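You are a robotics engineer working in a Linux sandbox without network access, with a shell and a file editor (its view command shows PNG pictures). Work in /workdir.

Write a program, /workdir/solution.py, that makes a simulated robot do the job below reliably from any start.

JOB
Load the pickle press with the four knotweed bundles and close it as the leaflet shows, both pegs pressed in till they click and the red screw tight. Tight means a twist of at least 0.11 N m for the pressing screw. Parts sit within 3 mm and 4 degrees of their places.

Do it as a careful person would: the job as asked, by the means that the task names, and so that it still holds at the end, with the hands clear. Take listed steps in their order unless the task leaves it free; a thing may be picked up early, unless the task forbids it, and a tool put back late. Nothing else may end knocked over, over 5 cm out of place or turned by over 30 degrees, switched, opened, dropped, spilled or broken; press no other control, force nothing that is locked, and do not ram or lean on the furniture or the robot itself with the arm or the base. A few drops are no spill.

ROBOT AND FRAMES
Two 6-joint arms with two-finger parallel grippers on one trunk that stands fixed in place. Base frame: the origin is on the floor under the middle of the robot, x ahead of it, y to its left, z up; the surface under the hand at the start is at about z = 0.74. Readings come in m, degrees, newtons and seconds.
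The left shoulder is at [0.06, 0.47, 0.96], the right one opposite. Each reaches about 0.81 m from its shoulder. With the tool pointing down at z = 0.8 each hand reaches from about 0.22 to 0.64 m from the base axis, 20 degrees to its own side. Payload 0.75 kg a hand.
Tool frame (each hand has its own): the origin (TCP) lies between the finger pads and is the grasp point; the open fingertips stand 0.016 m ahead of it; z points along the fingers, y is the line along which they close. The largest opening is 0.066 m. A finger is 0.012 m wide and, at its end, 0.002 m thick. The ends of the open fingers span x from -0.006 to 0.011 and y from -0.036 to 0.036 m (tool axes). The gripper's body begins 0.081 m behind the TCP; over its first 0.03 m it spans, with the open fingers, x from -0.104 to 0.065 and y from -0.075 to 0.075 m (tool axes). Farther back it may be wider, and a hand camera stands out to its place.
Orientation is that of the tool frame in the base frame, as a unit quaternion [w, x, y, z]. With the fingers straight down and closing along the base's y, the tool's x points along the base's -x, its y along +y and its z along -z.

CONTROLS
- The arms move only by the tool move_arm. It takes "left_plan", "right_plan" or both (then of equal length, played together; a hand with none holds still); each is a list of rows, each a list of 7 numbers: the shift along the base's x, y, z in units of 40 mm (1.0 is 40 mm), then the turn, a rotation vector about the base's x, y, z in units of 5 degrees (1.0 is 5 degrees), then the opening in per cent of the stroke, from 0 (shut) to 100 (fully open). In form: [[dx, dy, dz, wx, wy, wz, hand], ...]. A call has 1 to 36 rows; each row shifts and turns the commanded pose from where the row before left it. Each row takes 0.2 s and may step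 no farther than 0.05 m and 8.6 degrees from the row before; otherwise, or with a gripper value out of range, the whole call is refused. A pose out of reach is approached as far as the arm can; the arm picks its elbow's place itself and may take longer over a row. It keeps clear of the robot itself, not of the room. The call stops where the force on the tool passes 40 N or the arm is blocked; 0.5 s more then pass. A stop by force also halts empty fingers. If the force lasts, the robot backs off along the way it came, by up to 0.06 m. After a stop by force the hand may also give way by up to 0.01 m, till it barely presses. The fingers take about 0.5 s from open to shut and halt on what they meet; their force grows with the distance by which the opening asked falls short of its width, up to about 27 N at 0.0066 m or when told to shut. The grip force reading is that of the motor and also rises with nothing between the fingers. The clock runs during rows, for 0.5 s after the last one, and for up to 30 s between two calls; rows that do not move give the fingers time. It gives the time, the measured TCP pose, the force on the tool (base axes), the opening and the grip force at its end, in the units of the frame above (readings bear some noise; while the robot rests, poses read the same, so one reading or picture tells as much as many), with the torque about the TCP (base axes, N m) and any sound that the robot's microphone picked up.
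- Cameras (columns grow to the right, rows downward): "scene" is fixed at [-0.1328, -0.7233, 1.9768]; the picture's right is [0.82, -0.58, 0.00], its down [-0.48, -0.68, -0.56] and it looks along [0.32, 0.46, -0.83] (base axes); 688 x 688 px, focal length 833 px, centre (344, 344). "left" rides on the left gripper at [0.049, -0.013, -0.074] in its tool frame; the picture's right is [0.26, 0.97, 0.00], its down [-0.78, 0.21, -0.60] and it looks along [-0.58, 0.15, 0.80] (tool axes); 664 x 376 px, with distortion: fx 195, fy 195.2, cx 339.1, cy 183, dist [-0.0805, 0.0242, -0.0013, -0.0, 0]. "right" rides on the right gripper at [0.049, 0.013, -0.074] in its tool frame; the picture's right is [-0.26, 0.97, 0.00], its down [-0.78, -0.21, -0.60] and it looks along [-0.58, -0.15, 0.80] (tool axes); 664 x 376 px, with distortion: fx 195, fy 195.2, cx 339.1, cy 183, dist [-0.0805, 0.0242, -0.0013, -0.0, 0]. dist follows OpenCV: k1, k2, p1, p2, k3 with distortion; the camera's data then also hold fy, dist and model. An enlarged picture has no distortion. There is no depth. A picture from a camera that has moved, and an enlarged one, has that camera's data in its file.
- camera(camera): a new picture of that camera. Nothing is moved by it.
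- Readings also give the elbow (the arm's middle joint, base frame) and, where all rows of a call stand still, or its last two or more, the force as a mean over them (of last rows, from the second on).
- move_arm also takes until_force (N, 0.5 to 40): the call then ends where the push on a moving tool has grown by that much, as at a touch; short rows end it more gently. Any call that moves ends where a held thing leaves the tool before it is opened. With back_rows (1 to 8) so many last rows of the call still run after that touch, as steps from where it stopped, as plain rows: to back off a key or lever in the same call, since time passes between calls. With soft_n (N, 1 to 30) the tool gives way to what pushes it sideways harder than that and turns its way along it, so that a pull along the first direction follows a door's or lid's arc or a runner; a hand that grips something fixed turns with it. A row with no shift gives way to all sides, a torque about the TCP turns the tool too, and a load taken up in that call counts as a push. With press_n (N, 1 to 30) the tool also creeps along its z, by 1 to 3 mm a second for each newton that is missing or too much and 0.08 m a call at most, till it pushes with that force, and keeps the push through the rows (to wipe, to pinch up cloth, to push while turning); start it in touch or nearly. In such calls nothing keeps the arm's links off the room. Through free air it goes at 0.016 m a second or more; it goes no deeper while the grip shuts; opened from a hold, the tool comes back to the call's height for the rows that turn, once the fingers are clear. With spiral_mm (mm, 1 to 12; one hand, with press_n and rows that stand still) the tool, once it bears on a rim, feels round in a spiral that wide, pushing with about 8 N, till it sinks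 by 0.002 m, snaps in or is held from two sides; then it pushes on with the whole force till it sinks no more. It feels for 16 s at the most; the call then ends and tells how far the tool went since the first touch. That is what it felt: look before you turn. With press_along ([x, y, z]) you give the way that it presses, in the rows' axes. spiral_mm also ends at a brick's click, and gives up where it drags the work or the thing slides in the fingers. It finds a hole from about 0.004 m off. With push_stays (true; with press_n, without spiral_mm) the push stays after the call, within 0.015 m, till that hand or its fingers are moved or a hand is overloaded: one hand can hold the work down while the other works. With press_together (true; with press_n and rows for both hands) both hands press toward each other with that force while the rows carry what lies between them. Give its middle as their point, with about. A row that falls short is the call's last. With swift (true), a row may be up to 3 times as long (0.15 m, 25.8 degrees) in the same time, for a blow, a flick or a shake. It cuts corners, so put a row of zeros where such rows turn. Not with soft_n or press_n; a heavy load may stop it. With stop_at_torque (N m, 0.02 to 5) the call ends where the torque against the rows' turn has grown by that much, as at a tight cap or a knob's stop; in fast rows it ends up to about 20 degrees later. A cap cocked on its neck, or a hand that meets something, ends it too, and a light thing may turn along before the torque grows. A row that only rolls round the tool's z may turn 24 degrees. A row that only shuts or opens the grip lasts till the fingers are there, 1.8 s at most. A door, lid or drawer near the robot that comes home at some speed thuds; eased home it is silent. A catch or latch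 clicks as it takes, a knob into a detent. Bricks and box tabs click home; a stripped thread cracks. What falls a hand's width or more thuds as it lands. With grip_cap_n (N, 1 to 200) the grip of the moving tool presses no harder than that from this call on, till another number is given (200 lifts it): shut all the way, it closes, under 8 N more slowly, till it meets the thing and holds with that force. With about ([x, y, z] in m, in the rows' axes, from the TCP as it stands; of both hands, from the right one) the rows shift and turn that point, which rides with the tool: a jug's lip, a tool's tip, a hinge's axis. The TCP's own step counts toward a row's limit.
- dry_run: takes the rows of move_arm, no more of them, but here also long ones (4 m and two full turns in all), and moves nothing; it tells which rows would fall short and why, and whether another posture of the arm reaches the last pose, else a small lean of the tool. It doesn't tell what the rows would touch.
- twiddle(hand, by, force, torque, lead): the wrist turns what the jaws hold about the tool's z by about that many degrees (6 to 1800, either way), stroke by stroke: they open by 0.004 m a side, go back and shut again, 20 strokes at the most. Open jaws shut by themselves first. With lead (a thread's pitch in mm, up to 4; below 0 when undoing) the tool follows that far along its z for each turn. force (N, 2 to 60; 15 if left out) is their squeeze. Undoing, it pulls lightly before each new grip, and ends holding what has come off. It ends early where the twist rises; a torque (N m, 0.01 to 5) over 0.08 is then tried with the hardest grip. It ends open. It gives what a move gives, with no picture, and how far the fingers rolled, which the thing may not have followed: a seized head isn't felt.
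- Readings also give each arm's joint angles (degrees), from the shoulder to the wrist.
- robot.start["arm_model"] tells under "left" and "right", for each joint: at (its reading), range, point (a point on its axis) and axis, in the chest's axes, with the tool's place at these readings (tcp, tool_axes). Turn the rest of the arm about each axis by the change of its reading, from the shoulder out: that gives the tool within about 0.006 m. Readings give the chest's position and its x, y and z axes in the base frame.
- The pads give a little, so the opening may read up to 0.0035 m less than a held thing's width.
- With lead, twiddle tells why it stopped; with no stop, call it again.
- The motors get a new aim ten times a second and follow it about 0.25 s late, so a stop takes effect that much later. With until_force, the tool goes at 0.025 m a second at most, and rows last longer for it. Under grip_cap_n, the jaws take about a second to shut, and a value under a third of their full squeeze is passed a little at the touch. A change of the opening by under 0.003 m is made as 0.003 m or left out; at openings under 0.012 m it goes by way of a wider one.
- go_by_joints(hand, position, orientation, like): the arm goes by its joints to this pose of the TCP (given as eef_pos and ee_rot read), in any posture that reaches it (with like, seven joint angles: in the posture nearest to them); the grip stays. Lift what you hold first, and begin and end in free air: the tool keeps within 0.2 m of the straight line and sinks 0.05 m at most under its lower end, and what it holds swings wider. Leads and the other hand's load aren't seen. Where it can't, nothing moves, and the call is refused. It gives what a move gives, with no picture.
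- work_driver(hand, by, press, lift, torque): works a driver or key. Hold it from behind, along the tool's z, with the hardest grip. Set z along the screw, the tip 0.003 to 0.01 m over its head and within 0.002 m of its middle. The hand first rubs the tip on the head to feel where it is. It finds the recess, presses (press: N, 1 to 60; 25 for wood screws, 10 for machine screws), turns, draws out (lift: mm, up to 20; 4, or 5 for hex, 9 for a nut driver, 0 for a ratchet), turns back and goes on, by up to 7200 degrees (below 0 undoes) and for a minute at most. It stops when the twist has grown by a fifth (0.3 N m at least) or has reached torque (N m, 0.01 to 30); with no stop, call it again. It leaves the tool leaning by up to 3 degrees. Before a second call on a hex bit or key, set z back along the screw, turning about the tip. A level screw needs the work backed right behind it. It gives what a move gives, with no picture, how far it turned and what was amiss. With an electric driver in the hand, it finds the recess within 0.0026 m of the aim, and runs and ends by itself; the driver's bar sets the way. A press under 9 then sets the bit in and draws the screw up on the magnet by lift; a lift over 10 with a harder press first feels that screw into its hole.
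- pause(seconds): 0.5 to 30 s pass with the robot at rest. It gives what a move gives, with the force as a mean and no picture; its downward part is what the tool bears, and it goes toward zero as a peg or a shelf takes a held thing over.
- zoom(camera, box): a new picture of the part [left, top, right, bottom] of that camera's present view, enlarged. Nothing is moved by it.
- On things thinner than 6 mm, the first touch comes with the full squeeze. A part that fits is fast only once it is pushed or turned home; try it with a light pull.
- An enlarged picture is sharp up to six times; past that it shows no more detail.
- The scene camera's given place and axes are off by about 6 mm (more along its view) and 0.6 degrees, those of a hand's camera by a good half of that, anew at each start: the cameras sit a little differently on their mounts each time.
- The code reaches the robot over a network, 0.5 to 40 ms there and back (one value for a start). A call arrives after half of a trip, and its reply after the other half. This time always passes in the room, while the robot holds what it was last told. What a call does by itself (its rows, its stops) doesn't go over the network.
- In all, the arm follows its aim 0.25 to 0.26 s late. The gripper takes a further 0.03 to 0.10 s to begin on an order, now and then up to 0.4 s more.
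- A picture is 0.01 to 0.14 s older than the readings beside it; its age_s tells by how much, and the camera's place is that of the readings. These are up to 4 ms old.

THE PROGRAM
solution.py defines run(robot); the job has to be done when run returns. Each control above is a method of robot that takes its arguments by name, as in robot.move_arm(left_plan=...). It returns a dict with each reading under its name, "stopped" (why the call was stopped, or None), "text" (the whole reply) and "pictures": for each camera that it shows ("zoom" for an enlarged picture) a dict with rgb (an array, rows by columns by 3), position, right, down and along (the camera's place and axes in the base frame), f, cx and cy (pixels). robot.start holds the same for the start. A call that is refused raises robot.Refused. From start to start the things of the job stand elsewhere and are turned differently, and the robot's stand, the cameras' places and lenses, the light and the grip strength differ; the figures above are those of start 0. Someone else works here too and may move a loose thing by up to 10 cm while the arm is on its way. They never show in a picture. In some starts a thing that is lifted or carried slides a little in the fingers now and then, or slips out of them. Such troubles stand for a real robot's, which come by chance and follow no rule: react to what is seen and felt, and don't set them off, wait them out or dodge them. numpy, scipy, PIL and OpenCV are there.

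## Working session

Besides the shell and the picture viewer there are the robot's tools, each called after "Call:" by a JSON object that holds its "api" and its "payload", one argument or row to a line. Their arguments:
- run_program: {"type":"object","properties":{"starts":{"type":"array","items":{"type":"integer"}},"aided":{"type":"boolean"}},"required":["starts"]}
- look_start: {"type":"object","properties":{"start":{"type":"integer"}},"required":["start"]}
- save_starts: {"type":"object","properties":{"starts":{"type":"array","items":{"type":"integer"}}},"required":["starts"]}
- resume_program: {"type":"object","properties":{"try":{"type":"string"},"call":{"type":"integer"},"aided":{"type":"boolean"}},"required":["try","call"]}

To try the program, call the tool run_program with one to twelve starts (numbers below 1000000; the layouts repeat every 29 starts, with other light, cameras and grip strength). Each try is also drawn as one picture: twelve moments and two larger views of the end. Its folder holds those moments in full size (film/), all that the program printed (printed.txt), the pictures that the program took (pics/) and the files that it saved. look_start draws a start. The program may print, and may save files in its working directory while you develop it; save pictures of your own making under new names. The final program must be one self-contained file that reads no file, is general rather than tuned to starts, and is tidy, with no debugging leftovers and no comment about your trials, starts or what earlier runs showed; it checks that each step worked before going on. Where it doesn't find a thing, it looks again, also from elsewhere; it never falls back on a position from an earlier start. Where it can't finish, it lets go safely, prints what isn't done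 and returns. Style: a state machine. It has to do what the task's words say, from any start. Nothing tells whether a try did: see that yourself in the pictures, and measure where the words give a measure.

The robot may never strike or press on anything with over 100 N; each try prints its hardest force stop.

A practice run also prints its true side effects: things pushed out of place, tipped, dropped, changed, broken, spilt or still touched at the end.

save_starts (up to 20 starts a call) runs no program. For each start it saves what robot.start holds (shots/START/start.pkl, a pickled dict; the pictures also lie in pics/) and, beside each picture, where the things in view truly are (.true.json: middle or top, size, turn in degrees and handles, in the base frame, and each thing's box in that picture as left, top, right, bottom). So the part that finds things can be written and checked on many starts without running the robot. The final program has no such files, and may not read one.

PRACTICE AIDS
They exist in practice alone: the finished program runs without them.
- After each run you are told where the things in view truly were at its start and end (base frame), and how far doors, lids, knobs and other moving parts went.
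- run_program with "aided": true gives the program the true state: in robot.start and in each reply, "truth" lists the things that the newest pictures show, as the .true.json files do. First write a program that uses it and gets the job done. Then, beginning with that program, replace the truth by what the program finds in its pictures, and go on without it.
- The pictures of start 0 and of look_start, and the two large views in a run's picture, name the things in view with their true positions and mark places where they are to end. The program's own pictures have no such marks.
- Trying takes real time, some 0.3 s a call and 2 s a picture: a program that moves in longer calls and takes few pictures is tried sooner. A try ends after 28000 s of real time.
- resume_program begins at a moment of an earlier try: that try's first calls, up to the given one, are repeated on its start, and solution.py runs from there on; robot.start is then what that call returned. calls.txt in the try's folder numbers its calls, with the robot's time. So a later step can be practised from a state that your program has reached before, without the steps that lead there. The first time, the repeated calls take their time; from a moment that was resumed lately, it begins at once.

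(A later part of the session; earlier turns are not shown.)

```bash
cd /workdir; wc -l src/*; ls runs | tail -20
```

```text
   119 src/a_geometry.py
   188 src/b_shapes.py
   262 src/c_vision.py
   184 src/d_arm.py
   221 src/e_map.py
   238 src/f_eyes.py
   261 src/g_planner.py
   328 src/h_skills.py
   492 src/i_job.py
  2293 total
038_start4
039_start4
040_start4
041_start4
042_start1
042_start4
043_start1
043_start4
044_start1
044_start12
044_start2
044_start4
045_start10
045_start12
045_start13
045_start3
045_start5
045_start6
045_start7
045_start9
```

```bash
cd /workdir; cat src/a_geometry.py src/b_shapes.py
```

```text
from contextlib import suppress
from copy import copy
from enum import Enum
from functools import cached_property, lru_cache

import cv2
import numpy as np
from scipy.spatial.transform import Rotation

MM = 0.001
X, Y, UP = np.eye(3)


# ---------------------------------------------------------------- poses

def norm(v):
    return np.linalg.norm(v, axis=-1)


def unit(v):
    v = np.asarray(v, float)
    return v / np.maximum(norm(v), 1e-12)[..., None]


def turn(vector):
    """Rotation matrix of a rotation vector in radians."""
    return cv2.Rodrigues(np.asarray(vector, float).reshape(3, 1))[0]


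def turn_vector(rot):
    return Rotation.from_matrix(rot).as_rotvec()


def pose(rot=None, at=(0.0, 0.0, 0.0)):
    out = np.eye(4)
    if rot is not None:
        out[:3, :3] = rot
    out[:3, 3] = at
    return out


def shift(x=0.0, y=0.0, z=0.0):
    """The pose that only shifts, by so many millimetres."""
    return pose(at=np.array([x, y, z]) * MM)


def spin(axis, degrees):
    """The pose that only turns."""
    return pose(turn(unit(axis) * np.radians(degrees)))


def moved(t, by):
    out = np.array(t)
    out[..., :3, 3] += by
    return out


def turned(t, axis, degrees):
    """A pose turned about its own origin, round an axis of the outer frame."""
    return pose(spin(axis, degrees)[:3, :3] @ t[:3, :3], t[:3, 3])


def nudged(t, twist):
    """A pose shifted by twist[:3] and turned about its own origin by twist[3:]."""
    return pose(turn(twist[3:]) @ t[:3, :3], t[:3, 3] + twist[:3])


def twist_to(a, b):
    """The twist that nudges pose a to pose b."""
    return np.r_[b[:3, 3] - a[:3, 3], turn_vector(b[:3, :3] @ a[:3, :3].T)]


def inverse(t):
    return pose(t[:3, :3].T, -t[:3, :3].T @ t[:3, 3])


def apply(t, points):
    return np.asarray(points, float) @ np.swapaxes(t[..., :3, :3], -1, -2) + (
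        t[:3, 3] if t.ndim == 2 else t[..., None, :3, 3])


def yaw_of(t):
    return np.degrees(np.arctan2(t[1, 0], t[0, 0]))


def angle_between(a, b):
    return np.degrees(np.arccos(np.clip((unit(a) * unit(b)).sum(-1), -1.0, 1.0)))


def align(a, b):
    """The smallest rotation that takes direction a to direction b."""
    return spin(np.cross(a, b) + 1e-12, angle_between(a, b))[:3, :3]


def gap(a, b):
    """Distance (m) and angle (degrees) between two poses."""
    twist = twist_to(a, b)
    return norm(twist[:3]), np.degrees(norm(twist[3:]))


def blend(a, b, share):
    return nudged(a, share * twist_to(a, b))


def spread(along, about, axes=None):
    """Covariance of a twist, from deviations in mm along and in degrees about three axes."""
    sigma = np.r_[np.broadcast_to(along, 3) * MM, np.radians(np.broadcast_to(about, 3))]
    frame = np.kron(np.eye(2), np.eye(3) if axes is None else axes[:3, :3])
    return frame @ np.diag(sigma ** 2) @ frame.T


def box_distance(at, boxes, points):
    """Distance from each point to the nearest of some boxes (low and high corners in the frame at)."""
    local = (np.asarray(points, np.float32) - np.float32(at[:3, 3])) @ np.float32(at[:3, :3])
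    nearest = np.inf
    for low, high in np.float32(boxes):
        beyond = np.maximum(low - local, local - high)
        nearest = np.minimum(nearest, norm(np.maximum(beyond, 0)) + np.minimum(beyond.max(-1), 0))
    return nearest


# ---------------------------------------------------------------- shapes (sizes in mm)

TABLE = 0.74
BOARD_TOP = TABLE + 8 * MM
WHITE, GREEN, RED, STALK, WOOD = np.array(
    [(1 / 3, 1 / 3, 1 / 3), (-1, 1, 0), (0.5, -0.5, 0), (0.1, 0.7, -0.8), (0.7, -0.5, -0.7)])


def block(x, y, z):
    """Corners of a box. A single number stands for the range from minus to plus that."""
    x, y, z = [(-side, side) if np.isscalar(side) else side for side in (x, y, z)]
    return np.array([[a, b, c] for a in x for b in y for c in z]) * MM


def ring(radius, z, x=0.0, y=0.0, corners=36):
    angle = np.arange(corners) * 2 * np.pi / corners
    return np.column_stack([x + radius * np.cos(angle), y + radius * np.sin(angle),
                            np.full(corners, z)]) * MM


def rod(radius, z, x=0.0, y=0.0, corners=36):
    return np.vstack([ring(radius, end, x, y, corners) for end in z])


def bevelled_rod(radius, z, bevel):
    return np.vstack([rod(radius - bevel, z), rod(radius, (z[0] + bevel, z[1] - bevel))])


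def rounded(halves, radius):
    """A box with rounded edges."""
    ways = unit([way for way in np.ndindex(3, 3, 3) if any(way)])
    octant = np.subtract(halves, radius) + radius * ways
    return np.vstack([octant * signs for signs in block(1, 1, 1)])


def lattice(piece, spacing):
    """Points on the surface of a piece with eight corners in the order that block gives them."""
    corners = piece.reshape(2, 2, 2, 3)
    counts = [int(norm(np.diff(corners, axis=axis)).max() / spacing) + 2 for axis in range(3)]
    shares = np.stack(np.meshgrid(*[np.linspace(0, 1, count) for count in counts]), -1).reshape(-1, 3)
    shares = shares[((shares == 0) | (shares == 1)).any(1)]
    weights = np.stack([1 - shares, shares], 1)
    return np.einsum("ni,nj,nk,ijkd->nd", weights[..., 0], weights[..., 1], weights[..., 2], corners)


class Shape:
    """What a kind of thing looks like and what room it takes.

    tones: weights of the log colours in which it stands out from its surroundings
    glance: the tones by which it is first sought, if not just the first of these
    solids: convex pieces whose union gives its outline; holes: dark rings on its upper faces
    marks: further edges on it, each as a point, a way along it and the way it faces; ink: the tone that falls there
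    rest: its pose when it lies on a surface at height 0; period: yaw after which it looks the same
    unseen: pieces that take room but show no outline; grain: the finest detail worth a pixel
    lit: the pieces that show instead where only the upper faces catch the light
    fair: the share of its outline that lies on edges in a fair picture
    """

    def __init__(self, tones, solids, holes=(), marks=np.zeros((0, 3, 3)), ink=WHITE, rest=np.eye(4), period=180,
                 unseen=(), grain=0.2, lit=None, fair=0.88, glance=None):
        self.tones, self.solids, self.holes, self.marks, self.ink = np.atleast_2d(tones), solids, holes, marks, ink
        self.glance = self.tones[:1] if glance is None else glance
        self.guises = [self] if lit is None else [Shape(tones, lit, holes, marks), self]
        self.rest, self.period, self.grain, self.fair = rest, period, grain * MM, fair
        self.boxes = np.array([[piece.min(0), piece.max(0)] for piece in [*solids, *unseen]])
        self.opaque = self.boxes[:len(solids)]
        self.points = np.vstack(solids)
        self.radius = norm(self.points).max()
        self.bounds = block(*np.array([self.points.min(0), self.points.max(0)]).T / MM)

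    @cached_property
    def blocks(self):
        return [block(*box.T / MM) for box in self.boxes]

    @cached_property
    def skin(self):
        """Points all over the room that it takes."""
        return np.vstack([lattice(piece, 15 * MM) for piece in self.blocks])


LUG = 96


def tub_walls(z):
    return [block(84, (50, 54), z), block(84, (-54, -50), z),
            block((80, 84), 54, z), block((-84, -80), 54, z)]


def lugs(z):
    return [block((84, 108), 16, z), block((-108, -84), 16, z)]


def stalks():
    """Six stalks in a hexagon round a core, lying along y."""
    outer = [rod(4.93, (-43, 43), 10 * np.cos(a), 10 * np.sin(a), 12) for a in np.radians(range(0, 360, 60))]
    return [apply(spin(X, 90), piece) for piece in outer + [rod(9, (-41, 41), corners=6)]]


def ties():
    """Both edges of the two strings round a bundle."""
    faces = [turn(np.radians(degrees) * Y) for degrees in range(0, 360, 60)]
    return np.array([np.array([np.array([x, y + 1.5 * side, 14.2]) * MM, side * X, UP]) @ face
                     for face in faces for y in (-24, 24) for side in (-1, 1) for x in (-5.4, -1.8, 1.8, 5.4)])


def slots():
    """The edges of the grid's slots. Each counts only from the side from which it hides the wall under it."""
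    marks = []
    for x in (np.arange(-9, 9) + 0.5) * 8.39:
        for y, half in [(-30.5, 11.5), (30.5, 11.5)] + [(0, 13)] * int(abs(x) > 15):
            spots = [(side * X, (1.7 * side, along)) for side in (-1, 1) for along in (-5, 5)]
            spots += [(side * Y, (0, half * side)) for side in (-1, 1)]
            marks += [(np.r_[x + dx, y + dy, 4] * MM, np.cross(out, UP), unit(out + 0.45 * UP))
                      for out, (dx, dy) in spots if abs(abs(x) - 41.5) > 6]
    return np.array(marks)


def knob_top():
    return np.array([(point, unit(np.cross(UP, point)), UP) for point in ring(14, 21, corners=20)])


TUB = Shape(WHITE, tub_walls((61, 66)) + lugs((52.5, 66)), [ring(4.75, 66, x) for x in (-LUG, LUG)],
            unseen=tub_walls((0, 61)) + [block(84, 54, (0, 4))], lit=tub_walls((65.9, 66)) + lugs((65.9, 66)))
GRID = Shape(WHITE, [block(78, 48, (0, 4)), block(6, 20, (4, 26))], marks=slots(),
             unseen=[block((40, 43), 45, (4, 12)), block((-43, -40), 45, (4, 12))],
             lit=[block(78, 48, (3.9, 4)), block(6, 20, (4, 26))])
PLATE = Shape(WHITE, [block(78, 48, (0, 4.5)), rod(14, (4.5, 21))], marks=knob_top(),
              lit=[block(78, 48, (4.4, 4.5)), rod(14, (4.5, 21))])
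LID = Shape(GREEN, [block(84, 54, (5.5, 10)), block(108, 16, (5.5, 10)), rod(19, (10, 26))],
            [ring(5.1, 10, x) for x in (-LUG, LUG)] + [ring(8.2, 26)])
LID_SEAT = shift(z=60.5)
LIDDED_TUB = Shape(GREEN, [apply(LID_SEAT, piece) for piece in LID.solids],
                   [apply(LID_SEAT, hole) for hole in LID.holes], unseen=[block(84, 54, (0, 66))] + lugs((52.5, 66)))
BUNDLE = Shape([STALK, GREEN, 0.4 * WHITE], stalks(), marks=ties(), ink=GREEN, rest=shift(z=13.66),
               grain=0.55, fair=0.75)
PEG = Shape([WHITE, GREEN, -0.4 * WHITE],
            [bevelled_rod(10.05, (-7.5, 7.5), 0.6), bevelled_rod(4.45, (-23.3, -6), 1.1)],
            rest=shift(z=10) @ spin(X, 90), period=360, grain=0.25, fair=0.75, glance=[3 * WHITE, -1.5 * WHITE])
SCREW = Shape(RED, [bevelled_rod(12.8, (-9, 9), 0.6), rounded((28, 7, 7.9), 3.8) + 0.6 * MM * UP,
                    bevelled_rod(7.2, (-39.6, -7), 1.3)],
              rest=shift(z=13) @ spin(X, 90), period=360, grain=0.4, fair=0.8)
BUNDLE_BOARD = Shape(WOOD, [block(125, 110, (0, 8))], grain=0.8, fair=0.8)
SOCKETS = ((-82, 9.5, 4.8, 23), (-26, 9.5, 4.8, 23), (57, 14, 8.3, 28))
PRESS_BOARD = Shape(WOOD, [block(160, 115, (0, 8))], [ring(bore, top, 123, y) for y, _, bore, top in SOCKETS],
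                    period=360, unseen=[rod(radius, (8, top), 123, y) for y, radius, _, top in SOCKETS],
                    grain=0.8, fair=0.8)
BOARDS = (BUNDLE_BOARD, PRESS_BOARD)
LEAFLET = Shape(WHITE, [block(210, (0, 303), (-2, 0))], rest=spin(X, 61), period=360,
                unseen=[block(200, (0, 290), (-170, 0))], grain=1.5, fair=0.8)
ROBOT_BODY = Shape(WHITE, [block((-400, 178), 650, (700, 820))]
                   + [block((-40, 160), (y - 100, y + 100), (820, 1030)) for y in (-470, 470)])
LIMB = Shape(-WHITE, [block((-40, 340), 42, 42)])
NEXT_TABLE = Shape(WHITE, [block((-200, 500), (-1200, -645), (0, 280))])


def fingers(width, backs=(0, 64), margin=0.0):
    """The two fingers in the tool frame at an opening (m), between two distances from their tips."""
    pieces = []
    for side in (1, -1):
        corners = []
        for back in (backs[0] - margin, backs[1]):
            inner = width / 2 / MM
            for x in (-2.1 - 0.32 * back - margin, 7.7 + 0.218 * back + margin):
                for y in (inner + 0.083 * back - margin, inner + 1.64 + 0.4 * back + margin):
                    corners.append([x, side * y, 16 - back])
        pieces.append(np.array(corners) * MM)
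    return pieces


def finger_roots(width):
    inner = width / 2 / MM
    return [block(27, (side * (inner + 1), side * (inner + 25)), (-85, -47)) for side in (1, -1)]


HAND_BODY = [block(24, 75, (-125, -81)), block((-104, 65), 30, (-111, -81)),
             block((-135, 65), 36, (-160, -111)), block(45, 45, (-230, -160))]


@lru_cache(maxsize=64)
def hand_shape(width):
    stretches = [fingers(width, backs) for backs in ((0, 12), (12, 28), (28, 46), (46, 64))]
    return Shape(-WHITE, HAND_BODY + finger_roots(width) + sum(stretches, []))


def grown(piece, margin):
    return piece + margin * np.sign(np.round(piece - piece.mean(0), 6))
```

```bash
cd /workdir; cat src/c_vision.py
```

```text
# ---------------------------------------------------------------- pictures

def camera_pose(picture):
    axes = np.column_stack([picture["right"], picture["down"], picture["along"]])
    left, _, right = np.linalg.svd(axes)
    return pose(left @ right, picture["position"])


def cross2(a, b):
    return a[..., 0] * b[..., 1] - a[..., 1] * b[..., 0]


class View:
    """A picture without distortion, and the pose of its camera."""

    NEAR = 0.008

    def __init__(self, rgb, focal, centre, camera):
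        self.rgb, self.focal, self.centre, self.camera = rgb, focal, np.asarray(centre, float), camera
        self.size = np.array(rgb.shape[1::-1])
        self.log = np.log(cv2.GaussianBlur(rgb.astype(np.float32), (0, 0), 0.8) + 12)
        self.hidden = np.zeros(rgb.shape[:2], np.uint8)
        self.blockers = []

    @classmethod
    def of(cls, picture, camera):
        return cls(picture["rgb"], picture["f"], (picture["cx"] - 0.5, picture["cy"] - 0.5), camera)

    def coarser(self, focal):
        """This view scaled down so that its focal length is at most the given one."""
        if focal >= self.focal:
            return self
        scale = focal / self.focal
        rgb = cv2.resize(self.rgb, None, fx=scale, fy=scale, interpolation=cv2.INTER_AREA)
        return View(rgb, focal, (self.centre + 0.5) * scale - 0.5, self.camera)

    def pixels(self, seen):
        """Pixels of points given in the camera's frame."""
        return seen[..., :2] / np.maximum(seen[..., 2:], 1e-4) * self.focal + self.centre

    def project(self, points):
        return self.pixels(apply(inverse(self.camera), points))

    def inside(self, pixels, border=0):
        return ((pixels >= border) & (pixels <= self.size - 1 - border)).all(-1)

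    def hull(self, seen):
        """Corners of the outline of a convex piece, in the camera's frame."""
        front, behind = seen[seen[:, 2] >= self.NEAR], seen[seen[:, 2] < self.NEAR]
        if len(front) == 0:
            return None
        if len(behind):
            share = (front[:, None, 2:] - self.NEAR) / (front[:, None, 2:] - behind[None, :, 2:])
            seen = np.vstack([front, (front[:, None] + share * (behind[None] - front[:, None])).reshape(-1, 3)])
        return seen[cv2.convexHull(self.pixels(seen).astype(np.float32), returnPoints=False)[:, 0]]

    def cover(self, solids, at):
        """The mask of what these pieces cover."""
        mask = np.zeros_like(self.hidden)
        for piece in solids:
            corners = self.hull(apply(inverse(self.camera) @ at, piece))
            if corners is not None:
                fixed = np.round(np.clip(self.pixels(corners), -1e5, 1e5) * 8).astype(np.int32)
                cv2.fillConvexPoly(mask, fixed, 1, shift=3)
        return mask

    def hide(self, solids, at):
        self.hidden |= cv2.dilate(self.cover(solids, at), np.ones((5, 5), np.uint8))

    def blocked(self, points):
        """Which points lie behind one of the blockers, given as (pose, boxes)."""
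        hit = np.zeros(len(points), bool)
        for at, boxes in self.blockers:
            eye = apply(inverse(at), self.camera[:3, 3])
            rays = (apply(inverse(at), points) - eye)[:, None, None] + 1e-9
            shares = (boxes - eye) / rays
            enter, leave = shares.min(2).max(2), shares.max(2).min(2)
            hit |= ((enter < leave) & (leave > 0) & (enter < 1 - 2 * MM / norm(rays[:, 0]))).any(1)
        return hit

    def _walk(self, corners, spacing, stride):
        """Points along a hull, no closer than spacing (pixels) and stride (m), with their outward normals."""
        ends = np.roll(corners, -1, 0)
        steps = self.pixels(ends) - self.pixels(corners)
        counts = np.minimum(norm(steps) / spacing, norm(ends - corners) / stride) + 1e-9
        starts = np.r_[0, np.cumsum(counts)]
        at = np.arange(0.5, starts[-1])
        i = np.searchsorted(starts, at, "right") - 1
        share = (at - starts[i]) / counts[i]
        return corners[i] + share[:, None] * (ends[i] - corners[i]), unit(steps[i, ::-1] * [1, -1])

    def outline(self, shape, at, spacing=4.0, whole=False):
        """Visible points of a thing's outline (camera frame), their normals, and which are on holes or marks."""
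        relative = inverse(self.camera) @ at
        hulls = [h for h in (self.hull(apply(relative, piece)) for piece in shape.solids) if h is not None]
        stride = 0.7 * spacing * norm(relative[:3, 3]) / self.focal
        parts = [np.zeros((0, 6))]
        for corners in hulls:
            seen, normals = self._walk(corners, spacing, stride)
            outside = self.pixels(seen) + 1.5 * normals
            keep = np.ones(len(seen), bool)
            for other in hulls:
                if other is not corners:
                    polygon = self.pixels(other)
                    keep &= (cross2(np.roll(polygon, -1, 0) - polygon, outside[:, None] - polygon) < 0).any(1)
            parts.append(np.column_stack([seen, normals, np.zeros(len(seen))])[keep])
        for hole in shape.holes:
            seen = apply(relative, hole)
            if relative[:3, 2] @ unit(seen.mean(0)) < -0.3 and seen[:, 2].min() > self.NEAR:
                seen, normals = self._walk(self.hull(seen), spacing / 2, stride / 2)
                parts.append(np.column_stack([seen, -normals, np.ones(len(seen))]))
        seen, ways, facing = np.moveaxis(shape.marks @ relative[:3, :3].T, 1, 0)
        seen = seen + relative[:3, 3]
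        normals = unit(self.pixels(seen + MM * ways) - self.pixels(seen))[:, ::-1] * [-1, 1]
        turned_to = ((facing * unit(seen)).sum(1) < -0.3) & (seen[:, 2] > self.NEAR)
        rows = np.vstack(parts + [np.column_stack([seen, normals, np.ones(len(seen))])[turned_to]])
        if not whole and len(rows):
            rows = rows[self.inside(self.pixels(rows[:, :3]), 4)]
            x, y = np.round(self.pixels(rows[:, :3])).astype(int).T
            rows = rows[self.hidden[y, x] == 0]
            rows = rows[~self.blocked(apply(self.camera, rows[:, :3]))]
        return rows[:, :3], rows[:, 3:5], rows[:, 5] > 0

    def edges(self, shape, seen, normals, inner, reach):
        """Offset along each normal of the likeliest step down in a shape's tones, and that step's strength."""
        steps = np.arange(-int(reach) - 3, int(reach) + 4, dtype=np.float32)
        line = self.pixels(seen)[:, None] + steps[None, :, None] * normals[:, None]
        sideways = np.column_stack([-normals[:, 1], normals[:, 0]])[:, None]
        profile = 0
        for side in (-1, 1, 0):
            grid = (line + side * sideways).astype(np.float32)
            profile = profile + cv2.remap(self.log, grid, None, cv2.INTER_LINEAR, borderMode=cv2.BORDER_REPLICATE) / 3
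        change = profile[:, :-2] - profile[:, 2:]
        fall = np.where(inner[:, None], change @ shape.ink, (change @ shape.tones.T).max(-1))
        before, here, after, steps = fall[:, :-2], fall[:, 1:-1], fall[:, 2:], steps[2:-2]
        peak = (here >= before) & (here > after)
        peak &= cv2.remap(self.hidden, grid, None, cv2.INTER_NEAREST)[:, 2:-2] == 0
        merit = peak * np.sqrt(np.clip(here, 0, 0.3)) * np.exp(-0.5 * (steps / (0.8 * reach + 1)) ** 2)
        best = (np.arange(len(seen)), merit.argmax(1))
        bend = np.minimum(before - 2 * here + after, -1e-9)[best]
        offsets = steps[best[1]] + np.clip(0.5 * (before - after)[best] / bend, -0.5, 0.5)
        return offsets, np.where(merit[best] > 0, here[best], 0)

    def gradients(self, seen, normals, pivot):
        """How far each outline point moves along its normal for a twist of the thing about pivot."""
        depth = seen[:, 2:]
        push = self.focal / depth * np.column_stack([normals, -(normals * seen[:, :2]).sum(1) / depth[:, 0]])
        push = push @ self.camera[:3, :3].T
        return np.column_stack([push, np.cross(apply(self.camera, seen) - pivot, push)])


class Fit:
    """A thing's outline laid on the edges in a view, starting from a guess near its expected pose.

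    twist: from the expected pose to the one found; covariance: of that twist
    match: share of the visible outline that lies on edges; shown: share of the outline that is visible
    marked: the match of its holes and marks alone
    """

    REACHES = (12, 8, 5, 3, 2, 2)
    FAINT = 0.03
    INDEPENDENT_POINTS = 40

    def __init__(self, view, shape, expected, prior, guess=None):
        self.view, self.twist = view, np.zeros(6) if guess is None else twist_to(expected, guess)
        self.covariance, self.surprise = prior, 0.0
        self.match = self.marked = self.shown = 0.0
        self.pose = nudged(expected, self.twist)
        stiffness = np.linalg.inv(prior)
        for reach in self.REACHES:
            seen, normals, inner = view.outline(shape, self.pose)
            if len(seen) < 8:
                return
            slopes = view.gradients(seen, normals, self.pose[:3, 3])
            offsets, strengths = view.edges(shape, seen, normals, inner, reach)
            trust = np.clip(strengths / 0.12, 0, 1) * (strengths > self.FAINT)
            trust *= min(0.5, self.INDEPENDENT_POINTS / len(offsets))
            step = np.zeros(6)
            for scale in reach / np.array([1, 2, 3, 4, 4]):
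                weights = trust / (1 + ((offsets - slopes @ step) / max(scale, 1.0)) ** 2) ** 2
                information = slopes.T @ (slopes * weights[:, None]) + stiffness
                step = np.linalg.solve(information, slopes.T @ (weights * offsets) - stiffness @ self.twist)
            self.pose = nudged(self.pose, step)
            self.twist = twist_to(expected, self.pose)
        self.covariance = np.linalg.inv(information)
        hits = (strengths > self.FAINT) & (abs(offsets - slopes @ step) < 1.5)
        self.match, self.marked = hits.mean(), hits[inner].sum() / max(inner.sum(), 8)
        self.shown = len(offsets) / max(len(view.outline(shape, self.pose, whole=True)[0]), 1)
        self.surprise = np.sqrt(self.twist @ stiffness @ self.twist)

    def merit(self):
        return self.match - 0.01 * self.surprise - 0.8 * max(0.25 - self.shown, 0)

    @classmethod
    def best(cls, view, shape, expected, prior, guesses=(None,)):
        return max((cls(view, guise, expected, prior, guess) for guise in shape.guises for guess in guesses),
                   key=cls.merit)


class Sweep:
    """Scores a shape's outline against a view's edges at every place of a lattice on a plane."""

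    DIRECTIONS = 24
    UNSEEN = 0.2

    def __init__(self, view, shape, step, distance):
        self.view, self.shape, self.step = view, shape, step
        self.scale = min(1.0, 1.5 * distance / (step * view.focal))
        size = np.maximum(np.round(view.size * self.scale).astype(int), 8)
        self.scale = size / view.size
        colours = cv2.GaussianBlur(cv2.resize(view.log, size, interpolation=cv2.INTER_AREA), (0, 0), 0.8)
        slopes = []
        for tone in np.float32(shape.glance):
            dx, dy = cv2.Sobel(colours @ tone, -1, 1, 0) / 4, cv2.Sobel(colours @ tone, -1, 0, 1) / 4
            slopes.append((dx, dy) / (np.hypot(dx, dy) + 0.04))
        hidden = cv2.resize(view.hidden * 255, size, interpolation=cv2.INTER_AREA) > 0
        self.answers = []
        for angle in np.arange(self.DIRECTIONS) * 2 * np.pi / self.DIRECTIONS:
            cos, sin = np.float32([np.cos(angle), np.sin(angle)])
            answer = np.max([np.maximum(-cos * dx - sin * dy, 0) for dx, dy in slopes], axis=0) ** 3
            answer[hidden] = self.UNSEEN
            self.answers.append(answer)

    def scores(self, at, axes, cells, points):
        """Mean answer for the pose shifted by -cells..cells steps along each of two axes."""
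        view, size = self.view, 2 * cells + 1
        extent = np.ptp(view.project(apply(at, self.shape.points)), axis=0).sum()
        seen, normals, inner = view.outline(self.shape, at, np.clip(extent / points, 1, 50), whole=True)
        seen, normals = seen[~inner], normals[~inner]
        total = np.zeros((size, size), np.float32)
        if len(seen) == 0:
            return total
        pick = np.linspace(0, len(seen) - 1, min(points, len(seen))).astype(int)
        centre = (view.centre + 0.5) * self.scale - 0.5
        lens = np.array([[view.focal * self.scale[0], 0, centre[0]],
                         [0, view.focal * self.scale[1], centre[1]], [0, 0, 1]])
        strides = lens @ view.camera[:3, :3].T @ np.transpose(axes) * self.step
        corners = seen[pick] @ lens.T - cells * strides.sum(1)
        kinds = np.round(np.arctan2(normals[pick, 1], normals[pick, 0]) / (2 * np.pi) * self.DIRECTIONS).astype(int)
        for corner, kind in zip(corners, kinds % self.DIRECTIONS):
            total += cv2.warpPerspective(self.answers[kind], np.column_stack([strides, corner]), (size, size),
                                         flags=cv2.INTER_LINEAR | cv2.WARP_INVERSE_MAP, borderValue=self.UNSEEN)
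        return total / len(pick)

    def peaks(self, poses, axes, span, count=1, points=48, clutter=0.0):
        """The best (score, pose) at separate places within span of any of the poses.

        So much of the mean score round about as clutter tells is taken off.
        """
        cells = int(np.ceil(span / self.step))
        scores = np.array([self.scores(at, axes, cells, points) for at in poses])
        best, found = scores.max(0), []
        if clutter:
            best -= clutter * cv2.GaussianBlur(best, (0, 0), 0.7 * self.shape.radius / self.step)
        for _ in range(count):
            row, column = np.unravel_index(best.argmax(), best.shape)
            offset = (np.array([column, row]) - cells) * self.step @ np.array(axes)
            found.append((best[row, column], moved(poses[scores[:, row, column].argmax()], offset)))
            cv2.circle(best, (int(column), int(row)), int(np.ceil(0.015 / self.step)), 0, -1)
        return found
```

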